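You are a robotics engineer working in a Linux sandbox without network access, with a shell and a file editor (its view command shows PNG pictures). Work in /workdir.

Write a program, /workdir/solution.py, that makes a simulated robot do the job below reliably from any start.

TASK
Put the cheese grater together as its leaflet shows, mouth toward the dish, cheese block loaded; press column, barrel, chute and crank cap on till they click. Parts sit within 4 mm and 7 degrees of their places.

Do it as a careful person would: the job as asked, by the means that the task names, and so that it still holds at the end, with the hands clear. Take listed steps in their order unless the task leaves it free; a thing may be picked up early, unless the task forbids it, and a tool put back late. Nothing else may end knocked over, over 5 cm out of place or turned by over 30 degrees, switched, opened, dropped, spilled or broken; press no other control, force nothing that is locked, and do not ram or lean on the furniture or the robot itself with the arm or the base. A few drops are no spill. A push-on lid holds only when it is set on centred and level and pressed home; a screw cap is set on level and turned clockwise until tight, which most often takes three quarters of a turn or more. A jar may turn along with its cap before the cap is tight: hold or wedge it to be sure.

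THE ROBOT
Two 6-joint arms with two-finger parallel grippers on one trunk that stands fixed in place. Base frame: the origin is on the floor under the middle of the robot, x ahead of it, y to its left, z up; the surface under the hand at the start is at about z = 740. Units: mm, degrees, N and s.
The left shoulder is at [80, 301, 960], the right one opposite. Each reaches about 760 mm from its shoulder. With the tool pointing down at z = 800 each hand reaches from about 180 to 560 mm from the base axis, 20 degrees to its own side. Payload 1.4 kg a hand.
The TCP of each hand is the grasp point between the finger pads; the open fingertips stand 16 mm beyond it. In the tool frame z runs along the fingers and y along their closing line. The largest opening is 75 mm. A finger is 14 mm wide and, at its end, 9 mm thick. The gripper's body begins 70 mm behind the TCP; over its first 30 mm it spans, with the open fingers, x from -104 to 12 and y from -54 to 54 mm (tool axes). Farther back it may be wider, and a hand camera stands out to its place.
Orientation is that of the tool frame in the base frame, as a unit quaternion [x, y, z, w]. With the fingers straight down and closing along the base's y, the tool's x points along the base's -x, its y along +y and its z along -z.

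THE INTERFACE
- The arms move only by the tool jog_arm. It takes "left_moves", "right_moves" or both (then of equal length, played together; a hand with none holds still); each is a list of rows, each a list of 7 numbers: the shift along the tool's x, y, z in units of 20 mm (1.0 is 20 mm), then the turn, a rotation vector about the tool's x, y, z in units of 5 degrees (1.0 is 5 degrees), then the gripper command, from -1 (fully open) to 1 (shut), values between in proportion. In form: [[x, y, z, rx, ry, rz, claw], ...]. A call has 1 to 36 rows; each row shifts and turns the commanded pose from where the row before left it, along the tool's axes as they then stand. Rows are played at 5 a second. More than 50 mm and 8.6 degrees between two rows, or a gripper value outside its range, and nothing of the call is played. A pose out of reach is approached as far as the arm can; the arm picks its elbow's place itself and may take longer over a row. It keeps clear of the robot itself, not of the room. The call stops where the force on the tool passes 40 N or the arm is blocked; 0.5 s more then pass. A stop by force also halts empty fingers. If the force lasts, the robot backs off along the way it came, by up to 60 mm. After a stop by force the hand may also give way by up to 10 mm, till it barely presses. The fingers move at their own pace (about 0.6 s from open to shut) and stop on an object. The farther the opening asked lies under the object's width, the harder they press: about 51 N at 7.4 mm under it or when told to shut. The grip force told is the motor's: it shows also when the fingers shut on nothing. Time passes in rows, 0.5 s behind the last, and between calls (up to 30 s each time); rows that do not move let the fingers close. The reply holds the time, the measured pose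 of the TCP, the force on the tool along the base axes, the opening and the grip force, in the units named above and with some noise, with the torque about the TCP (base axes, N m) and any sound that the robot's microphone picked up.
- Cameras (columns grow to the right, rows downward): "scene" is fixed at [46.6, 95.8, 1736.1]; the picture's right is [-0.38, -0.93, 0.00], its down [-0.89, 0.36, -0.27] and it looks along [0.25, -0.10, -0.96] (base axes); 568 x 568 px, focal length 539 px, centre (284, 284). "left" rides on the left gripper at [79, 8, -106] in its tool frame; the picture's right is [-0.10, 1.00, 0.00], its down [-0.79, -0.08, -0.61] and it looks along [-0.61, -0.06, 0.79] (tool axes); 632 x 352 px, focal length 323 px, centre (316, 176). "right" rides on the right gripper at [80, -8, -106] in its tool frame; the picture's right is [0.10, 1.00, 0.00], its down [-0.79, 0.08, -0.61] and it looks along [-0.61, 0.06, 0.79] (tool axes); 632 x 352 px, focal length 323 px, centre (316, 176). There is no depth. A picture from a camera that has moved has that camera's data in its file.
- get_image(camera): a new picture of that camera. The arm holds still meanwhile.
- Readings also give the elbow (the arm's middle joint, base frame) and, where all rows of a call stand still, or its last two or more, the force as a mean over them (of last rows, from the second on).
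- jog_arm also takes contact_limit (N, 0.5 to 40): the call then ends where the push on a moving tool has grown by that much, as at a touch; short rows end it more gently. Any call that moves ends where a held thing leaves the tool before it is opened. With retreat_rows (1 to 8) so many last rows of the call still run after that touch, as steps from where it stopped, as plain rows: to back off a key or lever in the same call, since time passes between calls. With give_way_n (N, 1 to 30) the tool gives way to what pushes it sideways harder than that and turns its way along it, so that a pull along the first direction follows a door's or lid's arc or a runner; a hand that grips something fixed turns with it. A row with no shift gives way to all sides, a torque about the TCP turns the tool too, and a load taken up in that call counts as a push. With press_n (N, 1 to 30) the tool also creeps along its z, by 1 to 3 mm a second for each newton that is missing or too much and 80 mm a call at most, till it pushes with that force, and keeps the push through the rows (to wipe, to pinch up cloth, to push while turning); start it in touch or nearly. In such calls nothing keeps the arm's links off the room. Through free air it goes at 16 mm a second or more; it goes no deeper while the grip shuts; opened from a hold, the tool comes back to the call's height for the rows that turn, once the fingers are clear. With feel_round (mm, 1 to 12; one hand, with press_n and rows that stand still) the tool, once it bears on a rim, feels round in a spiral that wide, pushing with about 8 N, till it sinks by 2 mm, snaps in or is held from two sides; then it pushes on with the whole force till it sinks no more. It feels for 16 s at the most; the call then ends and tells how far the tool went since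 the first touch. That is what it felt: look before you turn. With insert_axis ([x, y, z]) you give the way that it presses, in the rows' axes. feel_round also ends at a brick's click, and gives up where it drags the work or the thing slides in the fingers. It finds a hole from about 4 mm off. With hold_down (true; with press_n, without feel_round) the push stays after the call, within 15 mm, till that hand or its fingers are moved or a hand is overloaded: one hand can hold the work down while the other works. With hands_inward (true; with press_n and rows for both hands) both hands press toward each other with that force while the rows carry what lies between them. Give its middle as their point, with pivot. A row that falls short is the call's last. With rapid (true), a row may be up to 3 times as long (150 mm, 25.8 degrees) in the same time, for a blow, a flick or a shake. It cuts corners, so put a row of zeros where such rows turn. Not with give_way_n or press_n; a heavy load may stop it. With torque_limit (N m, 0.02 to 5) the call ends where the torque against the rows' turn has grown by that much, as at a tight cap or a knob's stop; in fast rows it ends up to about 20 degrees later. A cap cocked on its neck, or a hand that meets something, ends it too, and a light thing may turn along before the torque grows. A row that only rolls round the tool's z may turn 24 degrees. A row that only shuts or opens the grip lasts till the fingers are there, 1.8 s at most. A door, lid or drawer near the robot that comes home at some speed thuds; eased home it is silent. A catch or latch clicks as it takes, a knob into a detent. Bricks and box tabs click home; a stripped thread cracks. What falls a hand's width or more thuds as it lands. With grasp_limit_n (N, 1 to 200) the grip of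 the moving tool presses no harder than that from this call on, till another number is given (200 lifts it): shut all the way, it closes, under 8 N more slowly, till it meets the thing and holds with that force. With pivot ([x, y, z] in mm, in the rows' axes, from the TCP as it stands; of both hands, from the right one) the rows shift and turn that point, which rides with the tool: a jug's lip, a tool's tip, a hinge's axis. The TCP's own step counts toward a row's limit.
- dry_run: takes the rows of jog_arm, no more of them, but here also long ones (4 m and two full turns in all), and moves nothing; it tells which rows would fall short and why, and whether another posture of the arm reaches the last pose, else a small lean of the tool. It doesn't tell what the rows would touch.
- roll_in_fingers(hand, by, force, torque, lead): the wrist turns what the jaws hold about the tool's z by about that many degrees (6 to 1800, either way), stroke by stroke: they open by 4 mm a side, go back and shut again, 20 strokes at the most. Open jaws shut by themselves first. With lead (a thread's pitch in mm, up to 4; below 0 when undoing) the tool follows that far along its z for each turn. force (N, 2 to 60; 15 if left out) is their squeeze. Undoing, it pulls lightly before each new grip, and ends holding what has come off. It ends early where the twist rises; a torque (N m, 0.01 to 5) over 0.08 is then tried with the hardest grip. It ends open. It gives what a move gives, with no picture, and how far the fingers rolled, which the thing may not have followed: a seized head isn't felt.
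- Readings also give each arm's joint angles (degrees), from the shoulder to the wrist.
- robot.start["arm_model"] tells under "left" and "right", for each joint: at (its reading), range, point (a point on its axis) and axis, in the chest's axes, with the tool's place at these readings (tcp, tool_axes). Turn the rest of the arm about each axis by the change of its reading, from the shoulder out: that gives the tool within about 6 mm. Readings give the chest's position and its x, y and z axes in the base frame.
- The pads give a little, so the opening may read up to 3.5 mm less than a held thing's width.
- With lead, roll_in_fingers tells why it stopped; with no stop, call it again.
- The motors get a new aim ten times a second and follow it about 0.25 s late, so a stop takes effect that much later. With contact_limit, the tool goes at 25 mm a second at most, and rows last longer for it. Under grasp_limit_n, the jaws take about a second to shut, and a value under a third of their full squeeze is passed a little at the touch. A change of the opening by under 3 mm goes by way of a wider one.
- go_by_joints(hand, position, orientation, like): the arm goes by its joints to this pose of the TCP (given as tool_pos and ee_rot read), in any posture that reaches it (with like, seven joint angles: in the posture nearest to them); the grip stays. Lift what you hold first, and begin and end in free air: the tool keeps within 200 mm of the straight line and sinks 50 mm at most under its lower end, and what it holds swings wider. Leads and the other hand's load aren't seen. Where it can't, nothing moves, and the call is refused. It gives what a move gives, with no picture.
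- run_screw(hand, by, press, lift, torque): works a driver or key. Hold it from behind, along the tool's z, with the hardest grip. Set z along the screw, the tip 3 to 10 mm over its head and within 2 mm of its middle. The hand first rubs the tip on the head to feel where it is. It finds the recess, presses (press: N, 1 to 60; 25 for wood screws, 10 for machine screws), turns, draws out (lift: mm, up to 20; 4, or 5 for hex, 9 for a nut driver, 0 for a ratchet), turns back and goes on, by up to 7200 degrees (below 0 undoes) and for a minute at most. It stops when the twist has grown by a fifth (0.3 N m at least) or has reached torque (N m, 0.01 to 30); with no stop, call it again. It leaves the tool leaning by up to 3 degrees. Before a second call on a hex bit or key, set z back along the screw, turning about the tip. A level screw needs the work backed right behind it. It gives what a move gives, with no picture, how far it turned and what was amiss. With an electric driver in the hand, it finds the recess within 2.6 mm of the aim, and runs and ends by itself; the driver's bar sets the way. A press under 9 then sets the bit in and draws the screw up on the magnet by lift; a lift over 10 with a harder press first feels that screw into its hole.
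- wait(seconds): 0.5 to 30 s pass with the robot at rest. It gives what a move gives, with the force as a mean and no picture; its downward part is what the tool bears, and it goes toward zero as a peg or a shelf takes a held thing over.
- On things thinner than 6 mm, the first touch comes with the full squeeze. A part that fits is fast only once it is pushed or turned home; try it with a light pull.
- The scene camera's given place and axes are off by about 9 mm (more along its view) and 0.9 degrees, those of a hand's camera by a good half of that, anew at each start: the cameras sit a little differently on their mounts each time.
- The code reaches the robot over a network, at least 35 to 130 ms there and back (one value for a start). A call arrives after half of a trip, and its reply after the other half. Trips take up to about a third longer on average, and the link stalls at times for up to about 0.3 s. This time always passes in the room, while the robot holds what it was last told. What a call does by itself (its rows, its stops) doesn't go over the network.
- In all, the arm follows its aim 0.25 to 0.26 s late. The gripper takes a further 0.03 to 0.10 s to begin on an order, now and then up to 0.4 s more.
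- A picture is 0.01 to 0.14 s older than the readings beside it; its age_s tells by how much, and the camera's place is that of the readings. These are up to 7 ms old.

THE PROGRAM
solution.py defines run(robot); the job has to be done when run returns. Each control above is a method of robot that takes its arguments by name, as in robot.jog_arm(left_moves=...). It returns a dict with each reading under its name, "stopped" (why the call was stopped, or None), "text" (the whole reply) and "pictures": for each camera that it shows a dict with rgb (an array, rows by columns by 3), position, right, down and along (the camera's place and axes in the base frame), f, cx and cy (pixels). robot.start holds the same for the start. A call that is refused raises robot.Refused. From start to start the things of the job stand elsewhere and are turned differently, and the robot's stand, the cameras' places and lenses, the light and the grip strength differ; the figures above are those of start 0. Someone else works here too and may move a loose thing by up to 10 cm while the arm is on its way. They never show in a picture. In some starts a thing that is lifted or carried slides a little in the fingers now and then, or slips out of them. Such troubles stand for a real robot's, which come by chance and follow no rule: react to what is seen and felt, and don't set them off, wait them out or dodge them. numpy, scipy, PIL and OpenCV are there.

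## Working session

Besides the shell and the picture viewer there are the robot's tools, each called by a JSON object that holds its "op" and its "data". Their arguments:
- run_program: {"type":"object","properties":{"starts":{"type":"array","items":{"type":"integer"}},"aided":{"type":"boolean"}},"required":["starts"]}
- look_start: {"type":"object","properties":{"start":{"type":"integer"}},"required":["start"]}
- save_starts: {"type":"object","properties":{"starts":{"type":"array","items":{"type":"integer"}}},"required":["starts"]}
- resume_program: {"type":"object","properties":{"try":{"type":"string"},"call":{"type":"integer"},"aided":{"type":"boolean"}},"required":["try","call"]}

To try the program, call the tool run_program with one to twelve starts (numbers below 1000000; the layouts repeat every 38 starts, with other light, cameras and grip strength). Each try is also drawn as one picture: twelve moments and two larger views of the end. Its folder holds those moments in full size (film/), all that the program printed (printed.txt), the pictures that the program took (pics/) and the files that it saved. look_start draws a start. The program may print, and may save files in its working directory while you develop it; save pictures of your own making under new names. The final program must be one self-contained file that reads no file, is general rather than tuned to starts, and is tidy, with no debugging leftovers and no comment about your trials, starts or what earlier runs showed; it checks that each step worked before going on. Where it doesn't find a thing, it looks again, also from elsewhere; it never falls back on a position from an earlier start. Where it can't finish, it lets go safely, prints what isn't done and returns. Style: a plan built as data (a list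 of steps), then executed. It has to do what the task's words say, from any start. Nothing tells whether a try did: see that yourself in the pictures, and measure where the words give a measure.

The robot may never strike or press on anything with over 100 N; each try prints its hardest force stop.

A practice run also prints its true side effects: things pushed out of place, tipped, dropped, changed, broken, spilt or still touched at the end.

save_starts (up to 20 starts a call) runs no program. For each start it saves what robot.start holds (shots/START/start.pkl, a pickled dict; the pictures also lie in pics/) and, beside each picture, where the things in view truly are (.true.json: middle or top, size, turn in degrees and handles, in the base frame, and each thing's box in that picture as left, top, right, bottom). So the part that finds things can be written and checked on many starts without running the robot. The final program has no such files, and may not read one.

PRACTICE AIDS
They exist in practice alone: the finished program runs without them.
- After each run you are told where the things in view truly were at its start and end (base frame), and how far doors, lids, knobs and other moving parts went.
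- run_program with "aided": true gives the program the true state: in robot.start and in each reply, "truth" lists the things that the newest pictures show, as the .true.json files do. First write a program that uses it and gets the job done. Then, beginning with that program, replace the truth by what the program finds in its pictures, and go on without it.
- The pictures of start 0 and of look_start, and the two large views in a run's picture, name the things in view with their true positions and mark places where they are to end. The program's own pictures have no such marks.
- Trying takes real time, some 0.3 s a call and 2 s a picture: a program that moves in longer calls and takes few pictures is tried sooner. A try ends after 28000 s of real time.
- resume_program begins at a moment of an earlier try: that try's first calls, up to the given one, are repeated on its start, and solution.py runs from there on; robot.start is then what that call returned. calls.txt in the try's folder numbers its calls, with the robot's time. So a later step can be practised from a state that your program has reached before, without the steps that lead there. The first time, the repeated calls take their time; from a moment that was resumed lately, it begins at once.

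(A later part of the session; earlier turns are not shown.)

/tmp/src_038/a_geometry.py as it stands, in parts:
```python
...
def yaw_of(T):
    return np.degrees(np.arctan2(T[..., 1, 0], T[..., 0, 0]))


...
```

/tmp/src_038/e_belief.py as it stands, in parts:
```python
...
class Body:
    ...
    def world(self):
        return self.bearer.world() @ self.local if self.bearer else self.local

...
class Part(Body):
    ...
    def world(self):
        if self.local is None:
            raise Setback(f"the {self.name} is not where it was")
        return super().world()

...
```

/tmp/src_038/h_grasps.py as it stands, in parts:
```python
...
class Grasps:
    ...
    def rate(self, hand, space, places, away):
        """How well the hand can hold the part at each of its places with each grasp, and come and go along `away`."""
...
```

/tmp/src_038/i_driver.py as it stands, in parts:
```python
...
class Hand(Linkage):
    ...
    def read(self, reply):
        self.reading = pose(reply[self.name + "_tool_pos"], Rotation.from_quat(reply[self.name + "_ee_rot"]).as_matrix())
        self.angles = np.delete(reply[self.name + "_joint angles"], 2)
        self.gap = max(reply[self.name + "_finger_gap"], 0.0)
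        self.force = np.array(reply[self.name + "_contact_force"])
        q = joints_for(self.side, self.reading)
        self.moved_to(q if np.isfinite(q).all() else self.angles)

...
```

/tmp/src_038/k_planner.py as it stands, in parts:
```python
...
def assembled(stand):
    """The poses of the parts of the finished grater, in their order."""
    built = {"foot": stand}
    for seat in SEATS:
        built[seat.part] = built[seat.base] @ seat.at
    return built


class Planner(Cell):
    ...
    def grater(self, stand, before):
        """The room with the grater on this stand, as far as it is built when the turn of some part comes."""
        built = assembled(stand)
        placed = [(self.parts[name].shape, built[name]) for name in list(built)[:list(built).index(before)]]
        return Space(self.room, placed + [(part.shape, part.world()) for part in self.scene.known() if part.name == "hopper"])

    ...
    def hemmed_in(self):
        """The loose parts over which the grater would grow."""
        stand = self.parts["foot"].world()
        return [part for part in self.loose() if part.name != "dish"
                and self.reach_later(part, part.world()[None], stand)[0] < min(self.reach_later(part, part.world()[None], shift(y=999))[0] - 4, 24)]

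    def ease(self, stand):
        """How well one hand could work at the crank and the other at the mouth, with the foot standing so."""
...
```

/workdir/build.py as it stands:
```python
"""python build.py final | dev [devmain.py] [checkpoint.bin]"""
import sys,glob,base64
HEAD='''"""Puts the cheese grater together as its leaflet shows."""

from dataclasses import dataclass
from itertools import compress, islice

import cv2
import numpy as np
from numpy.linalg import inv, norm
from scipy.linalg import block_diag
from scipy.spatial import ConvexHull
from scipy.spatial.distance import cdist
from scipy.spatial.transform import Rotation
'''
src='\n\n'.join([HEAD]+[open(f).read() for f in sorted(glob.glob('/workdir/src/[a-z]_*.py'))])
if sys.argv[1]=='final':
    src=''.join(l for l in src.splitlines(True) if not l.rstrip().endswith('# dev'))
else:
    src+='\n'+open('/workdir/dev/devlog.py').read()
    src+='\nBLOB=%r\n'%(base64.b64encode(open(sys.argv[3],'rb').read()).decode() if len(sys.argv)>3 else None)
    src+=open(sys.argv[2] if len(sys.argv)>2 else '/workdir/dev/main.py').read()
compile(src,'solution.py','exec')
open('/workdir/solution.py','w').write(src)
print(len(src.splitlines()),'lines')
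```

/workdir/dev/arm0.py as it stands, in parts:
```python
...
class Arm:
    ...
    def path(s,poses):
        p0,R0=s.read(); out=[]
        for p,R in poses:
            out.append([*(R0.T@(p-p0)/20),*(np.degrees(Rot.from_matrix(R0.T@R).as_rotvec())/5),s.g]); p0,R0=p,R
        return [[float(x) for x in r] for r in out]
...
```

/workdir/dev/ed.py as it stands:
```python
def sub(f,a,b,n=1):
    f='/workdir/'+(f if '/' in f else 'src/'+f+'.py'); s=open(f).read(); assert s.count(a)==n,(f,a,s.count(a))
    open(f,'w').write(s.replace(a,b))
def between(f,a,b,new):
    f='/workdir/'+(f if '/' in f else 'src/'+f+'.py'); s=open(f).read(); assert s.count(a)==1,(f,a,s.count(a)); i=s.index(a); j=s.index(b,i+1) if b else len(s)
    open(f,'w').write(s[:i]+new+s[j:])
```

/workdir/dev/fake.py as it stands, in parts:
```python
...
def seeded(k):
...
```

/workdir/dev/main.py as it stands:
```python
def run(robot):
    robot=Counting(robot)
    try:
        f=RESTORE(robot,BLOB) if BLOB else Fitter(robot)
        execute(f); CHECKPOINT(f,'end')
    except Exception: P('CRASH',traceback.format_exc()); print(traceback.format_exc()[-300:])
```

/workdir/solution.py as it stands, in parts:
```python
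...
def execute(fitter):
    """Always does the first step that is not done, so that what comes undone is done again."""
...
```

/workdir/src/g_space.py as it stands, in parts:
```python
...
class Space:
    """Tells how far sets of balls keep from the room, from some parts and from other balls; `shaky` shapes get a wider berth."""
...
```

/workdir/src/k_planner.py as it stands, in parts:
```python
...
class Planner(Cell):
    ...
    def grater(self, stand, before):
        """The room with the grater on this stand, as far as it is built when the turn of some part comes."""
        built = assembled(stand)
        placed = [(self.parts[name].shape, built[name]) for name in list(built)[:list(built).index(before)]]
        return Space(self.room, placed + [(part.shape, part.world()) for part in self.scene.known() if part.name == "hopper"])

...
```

```bash
cd /workdir && sed -n 110,180p src/k_planner.py; awk '/===== 16/,/===== 17/' /tmp/fkb/log.txt | head -8 | cut -c1-200;  awk '/===== 2$/,/===== 16/' /tmp/fkb/log.txt | tail -3 | cut -c1-200
```

```text
    def reach(self, part, places, space):
        return np.max([self.grasps[part.name].rate(hand, space, places, LIFT) for hand in self.hands], (0, 2))

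    def reach_later(self, part, places, stand):
        """How well a part could be picked up from these places when its turn comes."""
        return self.reach(part, places, self.grater(stand, part.name))

    def choose_drag(self, part):
        """A hand, its pose with the fingertips on top of a part, and the shift that takes the part farthest into the open."""
        there, grasps, space, drags = part.world(), self.grasps["top"], self.space([part]), 40 * spokes(16)
        ways, middle = pose(drags[:, None] * np.linspace(0, 1, 5)[:, None]) @ there, apply(there, part.shape.middle)
        room = space.clearance(carried(ways, part.shape.balls), table=False)
        gain = np.maximum(self.reach(part, np.array([there, *ways[:, -1]]), space), -10) + np.r_[room[0, 0], room[:, -1]]
        free = (room.min(1) > min(room[0, 0], 2) - 1.5) & (middle[0] + drags[:, 0] > min(self.span[0][0], middle[0]))
        inside = middle + grid(*[np.arange(-36, 37, 2)] * 3)
        inside = inside[part.shape.distance(apply(inv(there), inside)) < 0.5]
        behind = middle - 0.2 * part.shape.radius * unit(drags)
        tops = pose(inside[(inside[:, 2] - 0.4 * cdist(behind[:, :2], inside[:, :2])).argmax(1)])
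        scores = np.array([np.minimum(*(grasps.rate(hand, space, at, LIFT) for at in (tops, pose(drags) @ tops))) for hand in self.hands])
        scores += np.where(free & (gain[1:] > gain[0] + 4), gain[1:] - gain[0], -np.inf)[:, None] - 0.1 * lean_of(grasps.poses @ DOWN)
        if part.bearer or scores.max() < 0:
            raise Setback(f"no way was found to take the {part.name}")
        side, k, index = np.unravel_index(scores.argmax(), scores.shape)
        LOG("DRAG", self, part.name, middle, drags[k], gain[0], gain[k + 1], scores.max(), lean_of(grasps.poses[index] @ DOWN))  # dev
        return self.hands[side], tops[k] @ grasps.poses[index], drags[k]

    def hemmed_in(self):
        """The loose parts over which the grater would grow."""
        stand = self.parts["foot"].world()
        return [part for part in self.loose() if part.name != "dish"
                and self.reach_later(part, part.world()[None], stand)[0] < min(self.reach_later(part, part.world()[None], shift(y=999))[0] - 4, 24)]

    def ease(self, stand):
        """How well one hand could work at the crank and the other at the mouth, with the foot standing so."""
        built, space = assembled(stand), self.grater(stand, "drum")
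        built["flange"], built["drum"], axis = built["drum"], built["drum"] @ shift(z=-9), built["drum"][:3, 2]

        def rate(name, hand, away):
            grasps = self.grasps[name]
            return grasps.rate(hand, space, built[name][None], away * axis)[0, grasps.standing | (away < 0)].max()

        best = -np.inf
        for hand in self.hands:
            if (crank := rate("crank", hand, 45)) > 0:
                other = self.other(hand)
                best = max(best, min(crank, rate("cap", hand, 35), rate("flange", other, -20), rate("drum", other, -80)))
        return best

    def choose_stand(self):
        """The shortest drag of the foot to where the work is easy, and the loose parts that are in its way."""
        foot, grasps, loose = self.parts["foot"], self.grasps["foot"], self.loose()
        start = foot.world()
        yaws = [yaw_of(start), *grid((90, -90), (0, 12, -12, 24, -24)).sum(1)]
        x, y, yaw = grid(np.arange(260, 540, 20), np.arange(-60, 200, 20), yaws).T
        ways = dragging(start, standing(x, y, yaw), np.linspace(0, 1, 9))
        corners = apply(ways, foot.shape.corners[foot.shape.corners[:, 2] < 1])
        front = min(self.span[0][0] - 15, corners[0, 0, :, 0].min())
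        clear = (self.room.distance(corners) > 25) & (corners[..., 0] > front) & (corners[..., 1] > self.room.mill + 185)
        into = inv(ways)
        hit = np.array([foot.shape.distance(apply(into, np.r_[apply(part.world(), part.shape.middle)[:2], TABLE + 5])).min(1)
                        < norm(part.shape.corners[:, :2], axis=1).max() + 10 for part in loose]).T
        costs = np.add(*apart(start, ways[:, -1])) + 70 * hit.sum(1)
        for k in sorted(np.flatnonzero(clear[:, -1].all(1)), key=costs.__getitem__):
            if self.ease(ways[k, -1]) > 32:
                blockers = list(compress(loose, hit[k]))
                space = self.space([foot, *blockers, self.parts["dish"]] if self.parts["dish"].bearer else [foot, *blockers])
                scores = np.array([grasps.rate(hand, space, ways[k], 0 * Z).min(0) for hand in self.hands])
                if scores.max() > 15:
                    side, index = np.unravel_index(scores.argmax(), scores.shape)
                    return Move(self.hands[side], grasps, index, scores.max()), ways[k], blockers
        raise Setback("no better place was found for the foot")
[0 0s] ===== 16
[0 0s] STEP put the dish in its place
[0 0s] CHOOSE dish [462. -84. 740.] yaw -47 tilt 0  take 37 end 37 direct 37 stops 1 score 37
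[1 0s]  jog r 13 sum [   0.2 -282.1 -146.8    0.5  -25.    -1. ] at [ 256.4 -298.1 1077.2] F [-0.7 -0.2 -0.2] gap 75.0  
[2 0s]  jog l 3 sum [0. 0. 0. 0. 0. 0.] at [316.  236.3 961.3] F [-0.7  0.3 -0.2] gap 24.0  
[3 0s]  jog l 28 sum [-258.1  -15.2  215.7   15.5  -30.4  135.6] at [440.9 -37.4 825.6] F [-0.7  0.3 -0.2] gap 24.0  
[4 0s]  jog l 3 sum [ 0.8  3.9 15.9 -0.8  0.3  0.9] at [440.7 -42.7 810.5] F [-0.7  0.3 -0.2] gap 24.0  
[4 0s]   step l miss [-0.  0.  0.] 0.3 lag [ 0.1  0.2 -0.2 -0.5  0.5 -0.4]
[485 0s] STEP take the hands away
[486 0s]  jog r 18 sum [ 207.9 -124.8 -193.9   45.     9.9   79.5] at [ 254.5 -298.3 1078.1] F [-0.3 -0.5 -0.7] gap 51.6  
[0 0s] ===== 16
```

```bash
cd /workdir && export OMP_NUM_THREADS=1 OPENBLAS_NUM_THREADS=1; cat > /tmp/e16.py <<'E'
import sys; sys.path.insert(0,'/workdir/dev')
from fake import *
for k in range(38):
    f=seeded(k); st=f.parts['foot'].world(); e=f.ease(st)
    built=assembled(st); sp=f.grater(st,'crank'); fl=built['drum']
    later=[f.parts[n] for n in ('crank','cap','chute','cheese','pusher')]
    def back(parts):
        s=Space(f.room,[(f.parts[n].shape,built[n]) for n in ('foot','dish','column','barrel','drum')]+[(p.shape,p.world()) for p in parts],None,[p.shape for p in parts])
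        return max(f.grasps['flange'].rate(h,s,fl[None],-20*fl[:3,2]).max() for h in f.hands)
    print(k,st[:2,3],round(yaw_of(st)),'ease %.1f'%e,'back free %.0f with later %.0f'%(back([]),back(later)),[p.name for p in f.hemmed_in()])
E
python /tmp/e16.py
```

```text
0 [272. 101.] -90 ease 35.2 back free 31 with later 31 []
1 [399. 114.] -90 ease 34.3 back free 31 with later 31 ['cap']
2 [322.  68.] -89 ease 34.3 back free 31 with later 31 []
3 [306. 130.] -94 ease 34.3 back free 31 with later 31 ['column']
4 [314.  23.] -70 ease 34.8 back free 31 with later 31 []
5 [309. 169.] 94 ease -inf back free 32 with later 32 []
6 [310. -11.] -90 ease 34.3 back free 31 with later 31 ['chute']
7 [465. 162.] -88 ease 35.8 back free 32 with later 32 []
8 [380. 102.] -52 ease 28.6 back free 31 with later 31 ['chute']
9 [400. 142.] 77 ease -inf back free 32 with later 32 []
10 [393.  93.] -93 ease 34.3 back free 31 with later 31 []
11 [362.  20.] 79 ease 35.2 back free 32 with later 31 []
12 [396.  67.] -99 ease 34.3 back free 31 with later 31 []
13 [355. 120.] -90 ease 34.3 back free 31 with later 31 []
14 [382. 127.] 83 ease 33.4 back free 32 with later 32 []
15 [326.  96.] 83 ease 35.1 back free 32 with later 32 []
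16 [491. 142.] 180 ease 25.4 back free -inf with later -inf []
17 [414. 147.] 99 ease -inf back free 31 with later 31 []
18 [338.  70.] 75 ease 34.7 back free 32 with later 32 []
19 [421. 177.] -20 ease -inf back free 29 with later 29 []
20 [371. 138.] -79 ease 34.3 back free 31 with later 31 []
21 [396.  35.] 102 ease 34.3 back free 31 with later 31 []
22 [309. 225.] 98 ease -inf back free 32 with later 32 []
23 [340.  85.] -95 ease 34.3 back free 31 with later 31 ['chute']
24 [381. 138.] -91 ease 34.3 back free 31 with later 31 []
25 [368. 104.] 91 ease -inf back free 32 with later 32 []
26 [358.  47.] -95 ease 34.3 back free 31 with later 31 []
27 [391. 161.] -99 ease 36.2 back free 32 with later 32 []
28 [354.  47.] -121 ease 15.6 back free 32 with later 32 []
29 [309.  28.] -94 ease 34.3 back free 31 with later 29 ['cap']
30 [288.  81.] 6 ease -inf back free -inf with later -inf []
31 [404.  93.] -95 ease 34.3 back free 31 with later 31 []
32 [369. 125.] -82 ease 34.3 back free 31 with later 31 []
33 [398. 178.] 74 ease -inf back free 32 with later 32 []
34 [279. 100.] -94 ease 35.2 back free 31 with later 31 []
35 [274.  78.] -95 ease 34.3 back free 31 with later 31 []
36 [389. 179.] -97 ease 34.3 back free 32 with later 32 []
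37 [328. 100.] -93 ease 34.3 back free 31 with later 31 []
```

```bash
cd /workdir && export OMP_NUM_THREADS=1 OPENBLAS_NUM_THREADS=1; python - <<'E'
exec(open('/workdir/dev/ed.py').read())
sub('k_planner','''        built, space = assembled(stand), self.grater(stand, "drum")
''','''        built = assembled(stand)
''')
sub('k_planner','''            grasps = self.grasps[name]
            return grasps.rate(hand, space,''','''            grasps, space = self.grasps[name], self.grater(stand, "crank" if name == "flange" else name)
            return grasps.rate(hand, space,''')
E
python build.py dev; python /tmp/e16.py | awk '{printf "%s:%s ", $1, $(NF-7)}'; cat src/h_grasps.py
```

```text
2713 lines
0:30.7 1:30.7 2:30.7 3:30.7 4:30.7 5:-inf 6:30.7 7:31.6 8:28.6 9:-inf 10:30.7 11:30.7 12:30.7 13:30.7 14:32.0 15:32.0 16:-inf 17:-inf 18:32.0 19:-inf 20:30.7 21:30.7 22:-inf 23:30.7 24:30.9 25:-inf 26:30.7 27:32.2 28:14.7 29:30.7 30:-inf 31:30.7 32:30.7 33:-inf 34:30.7 35:30.7 36:32.2 37:30.7 # ---------------------------------------------------------------- grasps

HOVER = 55.0
STEEP = (0, 15, 23, 30, 37, 44, 50)


@dataclass
class Grip:
    """Fingers round `point`, closing along `across`, with the point `depth` beyond the TCP; `flat` if on flat faces.

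    The hand may be tilted from the part's upright about the closing line, either way, by each of `tilts`."""
    point: tuple
    across: np.ndarray
    width: float
    depth: float = 0.0
    cost: float = 0.0
    flat: bool = True
    tilts: tuple = (*range(0, 181, 15), 22, 37, 52)


GRIPS = {
    "foot": [Grip((45, 0, 25), axis, 22, 12, tilts=(0, 15, 30)) for axis in (X, Y)],
    "dish": [*(Grip(tuple(31.4 * out + 24 * Z), 0.957 * out - 0.29 * Z, 4, 10, flat=False) for out in spokes(12)),
             Grip((0, 0, 8), Y, 60, 10, 8, False)],
    "column": [Grip((0, 0, z), axis, 34, 0, cost) for axis in (X, Y) for z, cost in ((38, 0), (22, 2))],
    "barrel": [Grip((4, 0, 52), Y, 59, flat=False), Grip((4, 0, 80), Y, 33.8, 11, 6), Grip((0, 0, 48), X, 64, 26, 8)],
    "drum": [Grip((0, 0, z), axis, width, depth, 0, False, (10, 30, 42, 54, 60, 90, 105, 120, 135, 150))
             for axis in (X, Y) for z, width, depth in ((52, 50, 0), (5, 54.4, 8))]
            + [Grip((0, 0, 52), out, 50, 0, 3, False, (10, 30, 50, 90, 120)) for out in spokes(16)[[1, 2, 3, 5, 6, 7]]]
            + [Grip((0, 0, 5), out, 54.4, 8, 9, False, (75, 110, 145)) for out in spokes(16)[[1, 2, 3, 5, 6, 7]]],
    "flange": [Grip((0, 0, -9), Y, 47, 9)],
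    "top": [Grip((0, 0, 3.5), out, 0, 16, tilts=(0, 20, 40, 55)) for out in spokes(12)[:6]],
    "crank": [Grip((-25.2, 0, 7.5), Y, 22, 12), Grip((-25.2, 0, 10.6), Y, 22, 12, 1, tilts=(30,)), Grip((6, 0, 3), Y, 16.2, 11, 6),
              Grip((26.2, 0, 27), X, 20, 10, 8, False), *(Grip((26.2, 0, 27), out, 20, 10, 8, False, STEEP) for out in spokes(16)[1:8])],
    "cap": [*(Grip((0, 0, z), out, 20.2, 12, cost, False, tilts) for out in spokes(20)[:10] for z, cost, tilts in ((8.5, 0, STEEP), (10.6, 2, (30,)))),
            Grip((0, 0, 6.5), Y, 20.2, 12, 4, False), Grip((0, 0, 7.35), Z, 14.7, 10, 6)],
    "chute": [Grip((0, 0, z), axis, width, depth, depth) for z, depth in ((28, 0), (10, 8)) for axis, width in ((Y, 40.8), (X, 47))],
    "cheese": [Grip((0, 0, z), axis, width, 10) for z in (6, 30) for axis, width in ((Y, 23.8), (X, 29.8))],
    "pusher": [Grip((0, 0, 54), Y, 37.6, 4), Grip((0, 0, 54), X, 43.6, 4), Grip((0, 0, 28), Y, 26.2, 8), Grip((0, 0, 28), X, 31.6, 8)],
}


class Grasps:
    """Every way of holding one part: the tool's poses in the part's frame, and which can take it `standing` on the table."""

    def __init__(self, name, shape):
        rows = []
        for grip in GRIPS[name]:
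            for across in (grip.across, -grip.across):
                down = unit(across * across[2] - Z) if abs(across[2]) < 1 else X
                frame = pose(grip.point, np.c_[np.cross(across, down), across, down])
                for tilt in np.unique(np.outer((1, -1), grip.tilts) % 360):
                    rows.append((frame @ spin(Y, tilt) @ shift(z=-grip.depth), grip.width, grip.cost, grip.flat))
        poses, widths, costs, flats = map(np.array, zip(*rows))
        gaps = np.minimum(widths + {"dish": 20, "top": 0}.get(name, 14), OPEN)
        opened, shut = (np.array([finger_balls(gap) for gap in openings]) for openings in (gaps, widths))
        fits = (shape.distance(apply(poses, PALM_BALLS[:, :3])) > PALM_BALLS[:, 3]).all(1)
        if name == "dish":
            x, y, z = np.moveaxis(apply(poses, opened[..., :3]), -1, 0)
            astride = (np.hypot(np.hypot(x, y) - 34.5, z - 33) > opened[..., 3] + 5).all(1) & (poses[:, 2, 2] < -0.7)
            fits &= np.where(widths < 10, astride, poses[:, 2, 2] > 0.55)
        else:
            fits &= (shape.distance(apply(poses, shut[..., :3])) > shut[..., 3] - 1).all(1)
        self.poses, self.widths, self.gaps, self.costs, self.flats = (values[fits] for values in (poses, widths, gaps, costs, flats))
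        self.fingers = np.hstack([opened, shut])[fits]
        self.balls = np.hstack([self.fingers, np.broadcast_to(PALM_BALLS, (len(self.fingers), *PALM_BALLS.shape))]).swapaxes(1, 2)
        self.standing = self.heights(self.poses[None])[0] > 0.5

    def heights(self, tools):
        """How high the lowest point of the hand is, for sets of one pose for each grasp."""
        return (tools[..., 2, :3].swapaxes(0, 1) @ self.balls[:, :3] - self.balls[:, 3:]).min(-1).T + tools[..., 2, 3]

    def shun(self, grasp):
        """Makes a grasp, and those much like it, a poorer choice."""
        distances, angles = apart(self.poses, grasp)
        self.costs = self.costs + 6 * ((distances < 6) & (angles < 10))

    def rate(self, hand, space, places, away):
        """How well the hand can hold the part at each of its places with each grasp, and come and go along `away`."""
        if len(places) > 20:
            return np.vstack([self.rate(hand, space, places[k:k + 20], away) for k in range(0, len(places), 20)])
        tools = places[:, None] @ self.poses
        scores = np.full(tools.shape[:2], -np.inf)
        at, grasp = np.nonzero(self.heights(tools) > TABLE)
        if len(at):
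            tools = tools[at, grasp]
            joints = hand.joints_at(np.stack([tools, pose(away) @ tools, tools @ shift(z=-HOVER)]))
            ease = leeway(joints).min(0)
            at, grasp, tools, joints, ease = at[ease > 4], grasp[ease > 4], tools[ease > 4], joints[:, ease > 4], ease[ease > 4]
        if len(at):
            fingers = self.fingers[grasp]
            tips = space.clearance(np.concatenate([apply(tools, fingers[..., :3]), fingers[..., 3:]], -1), 6)
            midway = carried(np.stack([pose(away / 2) @ tools, tools @ shift(z=-HOVER / 2)]), PALM_BALLS)
            body = np.vstack([space.clearance(arm_balls(hand.frames_at(joints), np.zeros((0, 4)))), space.clearance(midway)]).min(0)
            score = np.minimum(ease, 18) + tips + 0.7 * np.minimum(body, 18) - self.costs[grasp]
            score += 3 * np.minimum(body - 4, 0) + 8 * np.minimum(tips - 1, 0) + 0.08 * np.minimum(joints[0, :, 2] - 70, 0)
            scores[at, grasp] = np.where((tips > 0) & (body > -5), score, -np.inf)
        return scores
```

```bash
cd /workdir && export OMP_NUM_THREADS=1 OPENBLAS_NUM_THREADS=1; python - <<'E'
exec(open('/workdir/dev/ed.py').read())
sub('k_planner','rate("flange", other, -20), rate','rate("flange", other, -20) + 4, rate')
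E
python build.py dev; python /tmp/e16.py | awk '{printf "%s:%s ", $1, $(NF-7)}'; cat dev/allfake.sh
```

```text
2713 lines
0:34.5 1:34.1 2:34.1 3:34.1 4:33.9 5:-inf 6:34.1 7:34.5 8:28.6 9:-inf 10:34.1 11:34.2 12:34.1 13:34.1 14:33.3 15:33.6 16:-inf 17:-inf 18:33.1 19:-inf 20:34.1 21:34.1 22:-inf 23:34.1 24:34.1 25:-inf 26:34.1 27:34.9 28:14.7 29:34.1 30:-inf 31:34.1 32:34.1 33:-inf 34:34.5 35:34.1 36:34.1 37:34.1 #!/bin/bash
cd /workdir; export OMP_NUM_THREADS=1 OPENBLAS_NUM_THREADS=1
(FK=a timeout 2000 python dev/fake.py $(seq 0 2 37) > /tmp/a.txt 2>&1 & FK=b timeout 2000 python dev/fake.py $(seq 1 2 37) > /tmp/b.txt 2>&1; wait)
cat /tmp/a.txt /tmp/b.txt | grep -v "is put" | uniq | cut -c1-130 | sed 's/ calls /:/; s/ secs /,/' | tr '\n' ' '; echo
cat /tmp/fk[ab]/log.txt | grep '=====\|CHOOSE\|STAND\|STEP move' | awk '/=====/{k=$4; n=0} /STAND|STEP move/{print k,$0} /CHOOSE/{ if (($NF=="-inf" || $NF+0<'${1:-17}') && n++<1) print k, $0}' | cut -c1-150
```

```bash
cd /workdir && export OMP_NUM_THREADS=1 OPENBLAS_NUM_THREADS=1; (FK=a python dev/fake.py 16 19 8 > /tmp/fa.txt 2>&1 & FK=b python dev/fake.py 28 30 9 > /tmp/fb.txt 2>&1; wait); cat /tmp/fa.txt /tmp/fb.txt; cat /tmp/fk[ab]/log.txt | grep '=====\|STAND' | cut -c1-150; python - <<'E'
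# time spent routing with the swing ball
import sys,time; sys.path.insert(0,'/workdir/dev')
from fake import *
import solution
f=seeded(7); r=f.route; out=[]
def r2(hand,goal,margin=18,swing=0):
    t=time.time(); x=r(hand,goal,margin,swing)
    if swing or (hand.held and margin<18): out.append(f"{hand.held.name}:{margin}/{swing:.0f}:{len(x) if x else None}:{time.time()-t:.1f}s")
    return x
f.route=r2; execute(f); print(*out)
E
```

```text
the grater is put together
16 calls 623 secs 119
the grater is put together
19 calls 561 secs 65
the grater is put together
8 calls 485 secs 53
the grater is put together
28 calls 512 secs 43
the grater is put together
30 calls 445 secs 211
setback: the drum could not be taken the right way
setback: the drum could not be taken the right way
setback: the drum could not be taken the right way
setback: the drum could not be taken the right way
the grater is put together
9 calls 1172 secs 151
[0 0s] ===== 16
[0 0s] STAND [491. 142. 740.] yaw 180 tilt 0 -> [500. 160. 740.] yaw -90 tilt 0 ['barrel'] 
[23 0s] STAND [491. 142. 740.] yaw 180 tilt 0 -> [500. 160. 740.] yaw -90 tilt 0 [] 
[0 0s] ===== 19
[0 0s] STAND [421. 177. 740.] yaw -20 tilt 0 -> [420. 180. 740.] yaw -90 tilt 0 [] 
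[0 0s] ===== 8
[0 0s] ===== 28
[0 0s] STAND [354.  47. 740.] yaw -121 tilt 0 -> [360.  40. 740.] yaw -114 tilt 0 [] 
[0 0s] ===== 30
[0 0s] STAND [288.  81. 740.] yaw 6 tilt 0 -> [280.  60. 740.] yaw 78 tilt 0 [] 
[0 0s] ===== 9
[0 0s] STAND [400. 142. 740.] yaw 77 tilt 0 -> [400.  60. 740.] yaw 78 tilt 0 ['pusher'] 
[25 0s] STAND [400. 142. 740.] yaw 77 tilt 0 -> [400.  60. 740.] yaw 78 tilt 0 [] 
the grater is put together
dish:18/58:2:0.1s dish:18/58:2:0.0s column:18/31:2:0.0s column:18/31:2:0.0s barrel:18/42:2:0.0s barrel:18/42:2:0.0s drum:18/46:3:0.3s drum:18/81:4:0.4s drum:18/81:2:0.0s chute:18/31:4:0.8s crank:18/60:3:0.4s crank:18/57:6:17.0s cap:18/7:4:0.5s cap:18/7:2:0.0s chute:18/30:3:0.2s chute:18/30:2:0.0s cheese:18/27:2:0.0s cheese:18/27:2:0.0s pusher:18/46:4:0.4s pusher:18/45:3:0.3s pusher:18/45:2:0.0s
```

```bash
cd /workdir; ls; wc -l src/*; tail -50 /tmp/fkb/log.txt
```

```text
build.py
dev
pics
runs
shots
solution.py
src
start0
view
   132 src/a_geometry.py
   168 src/b_shape.py
    94 src/c_parts.py
   273 src/d_view.py
   196 src/e_belief.py
   123 src/f_scene.py
   142 src/g_space.py
    98 src/h_grasps.py
   290 src/i_driver.py
   166 src/j_cell.py
   180 src/k_planner.py
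   262 src/l_skills.py
   328 src/m_fitting.py
   121 src/z_main.py
  2573 total
[1150 0s]   step l miss [-0.1  0.  -0.2] 0.1 lag [-0.1 -0.2  0.2 -0.5 -0.5 -0.4]
[1151 0s]  jog l 2 sum [ 1.8  0.   3.1 -0.   0.   0. ] at [407.9 104.4 992.4] F [-0.8  0.   0.4] gap 43.6  
[1151 0s]   step l miss [-0.3  0.1 -0.4] 0.1 lag [-0.1 -0.1  0.2 -0.5 -0.5 -0.4]
[1151 0s] PRESS lined pusher left 16.9 [-0.  -0.3 16.9 -0.1  0.1 -0.1] F [-0.8  0.   0.4] clicks 4 0
[1152 0s]  jog l 2 sum [ 1.3 -0.   2.5 -0.1  0.2  0. ] at [408.  104.5 991.3] F [-0.8  0.   0.4] gap 43.6  
[1152 0s]   slide l short 15.8 left 15.8 push 0.0 res 0.4 side [-0.4  0.1  0. ] F [-0.8  0.   0.4] lag [-0.1  0.2  0.1 -0.5 -0.5 -0.4]
[1153 0s]  jog l 2 sum [ 0.7  0.   1.1  0.  -0.  -0. ] at [407.9 104.5 989.8] F [-0.8  0.   0.4] gap 43.6  
[1153 0s]   slide l short 14.3 left 14.3 push 0.0 res 0.4 side [-0.3  0.1  0. ] F [-0.8  0.   0.4] lag [-0.1  0.2  0.2 -0.5 -0.5 -0.4]
[1154 0s]  jog l 2 sum [ 0.6 -0.   1.2 -0.   0.   0. ] at [408.  104.5 988.8] F [-0.8  0.   0.4] gap 43.6  
[1154 0s]   slide l short 13.3 left 13.3 push 0.0 res 0.4 side [-0.4  0.1  0. ] F [-0.8  0.   0.4] lag [-0.1  0.2  0.1 -0.5 -0.5 -0.4]
[1155 0s]  jog l 2 sum [ 1.  -1.2  0.9  0.1 -0.   0.2] at [407.9 104.5 987.2] F [-0.8  0.   0.4] gap 43.6  
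[1155 0s]   slide l short 11.7 left 11.7 push 0.0 res 0.4 side [-0.3  0.1  0. ] F [-0.8  0.   0.4] lag [ 0.1  0.2  0.2 -0.5 -0.5 -0.4]
[1156 0s]  jog l 2 sum [ 0.6  0.1  1.3 -0.   0.  -0. ] at [408.  104.5 986.2] F [-0.8  0.   0.4] gap 43.6  
[1156 0s]   slide l short 10.7 left 10.7 push 0.0 res 0.4 side [-0.4  0.1  0. ] F [-0.8  0.   0.4] lag [ 0.1  0.2  0.1 -0.5 -0.5 -0.4]
[1157 0s]  jog l 2 sum [ 0.8 -0.1  1.   0.  -0.   0. ] at [408.  104.5 984.6] F [-0.8  0.   0.4] gap 43.6  
[1157 0s]   slide l short 9.1 left 9.1 push 0.0 res 0.4 side [-0.3  0.1  0. ] F [-0.8  0.   0.4] lag [ 0.1  0.2  0.2 -0.5 -0.5 -0.4]
[1158 0s]  jog l 2 sum [ 0.3  0.1  0.7 -0.   0.  -0. ] at [408.1 104.5 984.2] F [-0.8  0.   0.4] gap 43.6  
[1158 0s]   slide l short 8.7 left 8.7 push 0.0 res 0.4 side [-0.4  0.1  0. ] F [-0.8  0.   0.4] lag [ 0.1  0.2  0.2 -0.6 -0.5 -0.4]
[1158 0s] PRESS touched pusher left 8.7 [ 0.  -0.4  8.7 -0.1  0.1 -0.1] F [-0.8  0.   0.4] clicks 4 0
[1159 0s]  jog l 2 sum [ 0.6 -0.1  1.5  0.  -0.  -0. ] at [408.3 104.4 982.9] F [-0.8  0.   0.4] gap 43.6  
[1159 0s]   slide l short 7.4 left 7.4 push 0.0 res 0.4 side [-0.3  0.1  0. ] F [-0.8  0.   0.4] lag [ 0.1  0.3  0.2 -0.5 -0.5 -0.4]
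[1160 0s]  jog l 2 sum [ 0.5 -0.   1.1 -0.   0.   0. ] at [408.4 104.2 981.8] F [-0.8  0.   0.4] gap 43.6  
[1160 0s]   slide l short 6.3 left 6.3 push 0.0 res 0.4 side [-0.4  0.3  0. ] F [-0.8  0.   0.4] lag [ 0.1  0.2  0.1 -0.6 -0.5 -0.4]
[1161 0s]  jog l 2 sum [ 1.6  0.2  1.5 -0.1  0.2  0. ] at [407.8 104.4 979.7] F [-0.8  0.   0.4] gap 43.6  
[1161 0s]   slide l short 4.2 left 4.2 push 0.0 res 0.4 side [0.4 0.1 0. ] F [-0.8  0.   0.4] lag [ 0.1  0.3  0.1 -0.6 -0.5 -0.4]
[1162 0s]  jog l 2 sum [ 0.2  1.3  1.5 -0.1 -0.1 -0.2] at [408.2 104.6 977.7] F [-0.8  0.   0.4] gap 43.6  
[1162 0s]   slide l short 2.2 left 2.2 push 0.0 res 0.4 side [-0.1 -0.1  0. ] F [-0.8  0.   0.4] lag [-0.   0.2  0.1 -0.5 -0.5 -0.5]
[1163 0s]  jog l 2 sum [ 1.2 -0.8  1.7  0.1  0.   0.2] at [408.3 104.6 976.1] F [-0.8  0.   0.4] gap 43.6  
[1163 0s]   slide l short 0.6 left 0.6 push 0.0 res 0.4 side [-0.2 -0.1  0. ] F [-0.8  0.   0.4] lag [ 0.1  0.2  0.1 -0.6 -0.5 -0.4]
[1164 0s]  jog l 2 sum [ 0.4 -0.   0.4 -0.   0.   0. ] at [408.1 104.7 975.5] F [-0.8  0.   0.4] gap 43.6  
[1164 0s]   slide l short 0.0 left 0.0 push 0.0 res 0.4 side [-0.  -0.2  0. ] F [-0.8  0.   0.4] lag [ 0.1  0.2  0.1 -0.6 -0.5 -0.4]
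[1164 0s] PRESS engaged pusher left 0.0 [ 0.3 -0.4  0.  -0.1  0.1 -0.1] F [-0.8  0.   0.4] clicks 4 0
[1165 0s]  jog l 2 sum [ 0.4 -0.   1.1 -0.   0.  -0. ] at [408.3 104.6 974.4] F [-0.8  0.   0.4] gap 43.6  
[1165 0s]   slide l short -1.1 left -1.1 push 0.0 res 0.4 side [-0.2 -0.1 -0. ] F [-0.8  0.   0.4] lag [ 0.1  0.3  0.1 -0.5 -0.5 -0.4]
[1166 0s]  jog l 2 sum [ 0.3 -0.1  0.7  0.  -0.1 -0. ] at [408.4 104.5 973.5] F [-0.8  0.   0.4] gap 43.6  
[1166 0s]   slide l short -2.0 left -2.0 push 0.0 res 0.4 side [-0.3 -0.  -0. ] F [-0.8  0.   0.4] lag [ 0.1  0.2  0.2 -0.5 -0.5 -0.4]
[1167 0s]  jog l 2 sum [-0.  -0.   0.3  0.  -0.1 -0. ] at [408.6 104.4 972.7] F [-0.8  0.   0.4] gap 43.6  
[1167 0s]   slide l short -2.8 left -2.8 push 0.0 res 0.4 side [-0.7  0.1 -0. ] F [-0.8  0.   0.4] lag [ 0.1  0.1  0.1 -0.5 -0.5 -0.4]
[1167 0s] PRESS finished pusher left -2.8 [ 0.1 -1.1 -2.8 -0.2  0.  -0.1] F [-0.8  0.   0.4] clicks 4 0
[1167 0s] PRESS relaxed pusher left -2.8 [ 0.1 -1.1 -2.8 -0.2  0.  -0.1] F [-0.8  0.   0.4] clicks 4 0
[1168 0s]  jog l 3 sum [0. 0. 0. 0. 0. 0.] at [408.6 104.3 972.7] F [-0.8  0.   0.4] gap 57.6  
[1169 0s]  jog l 3 sum [  1.8   0.5 -22.1   0.1   0.5   0.5] at [400.6 105.9 989.5] F [-0.8  0.   0.4] gap 57.6  
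[1169 0s]   step l miss [-1.   0.4 -1. ] 0.5 lag [ 0.1 -0.1 -0.1  0.8 -0.5 -0.4]
[1170 0s]  jog l 3 sum [  1.4  -0.8 -18.2   0.1   0.4  -1.4] at [ 390.7  108.4 1004.7] F [-0.8  0.   0.4] gap 57.6  
[1170 0s]   step l miss [-0.1 -0.2 -0.3] 0.4 lag [ 0.2 -0.1 -0.1  0.6 -0.5  0.8]
[1171 0s]  jog l 3 sum [ -1.2   2.5 -18.5  -1.3  -0.5  -0. ] at [ 381.9  110.1 1021.2] F [-0.8  0.   0.4] gap 57.6  
[1171 0s]   step l miss [-0.3  0.1 -0.9] 0.0 lag [ 0.  -0.2 -0.1  0.6  0.5  0.5]
[1171 0s] SEATED pusher True False [0. 0. 0. 0. 0. 0.]  | 
[1171 0s] STEP take the hands away
[1172 0s]  jog l 11 sum [ 110.   176.6 -116.6   -5.8    5.5  -10.6] at [ 253.2  301.3 1077.6] F [-0.8  0.   0.4] gap 57.6  
```

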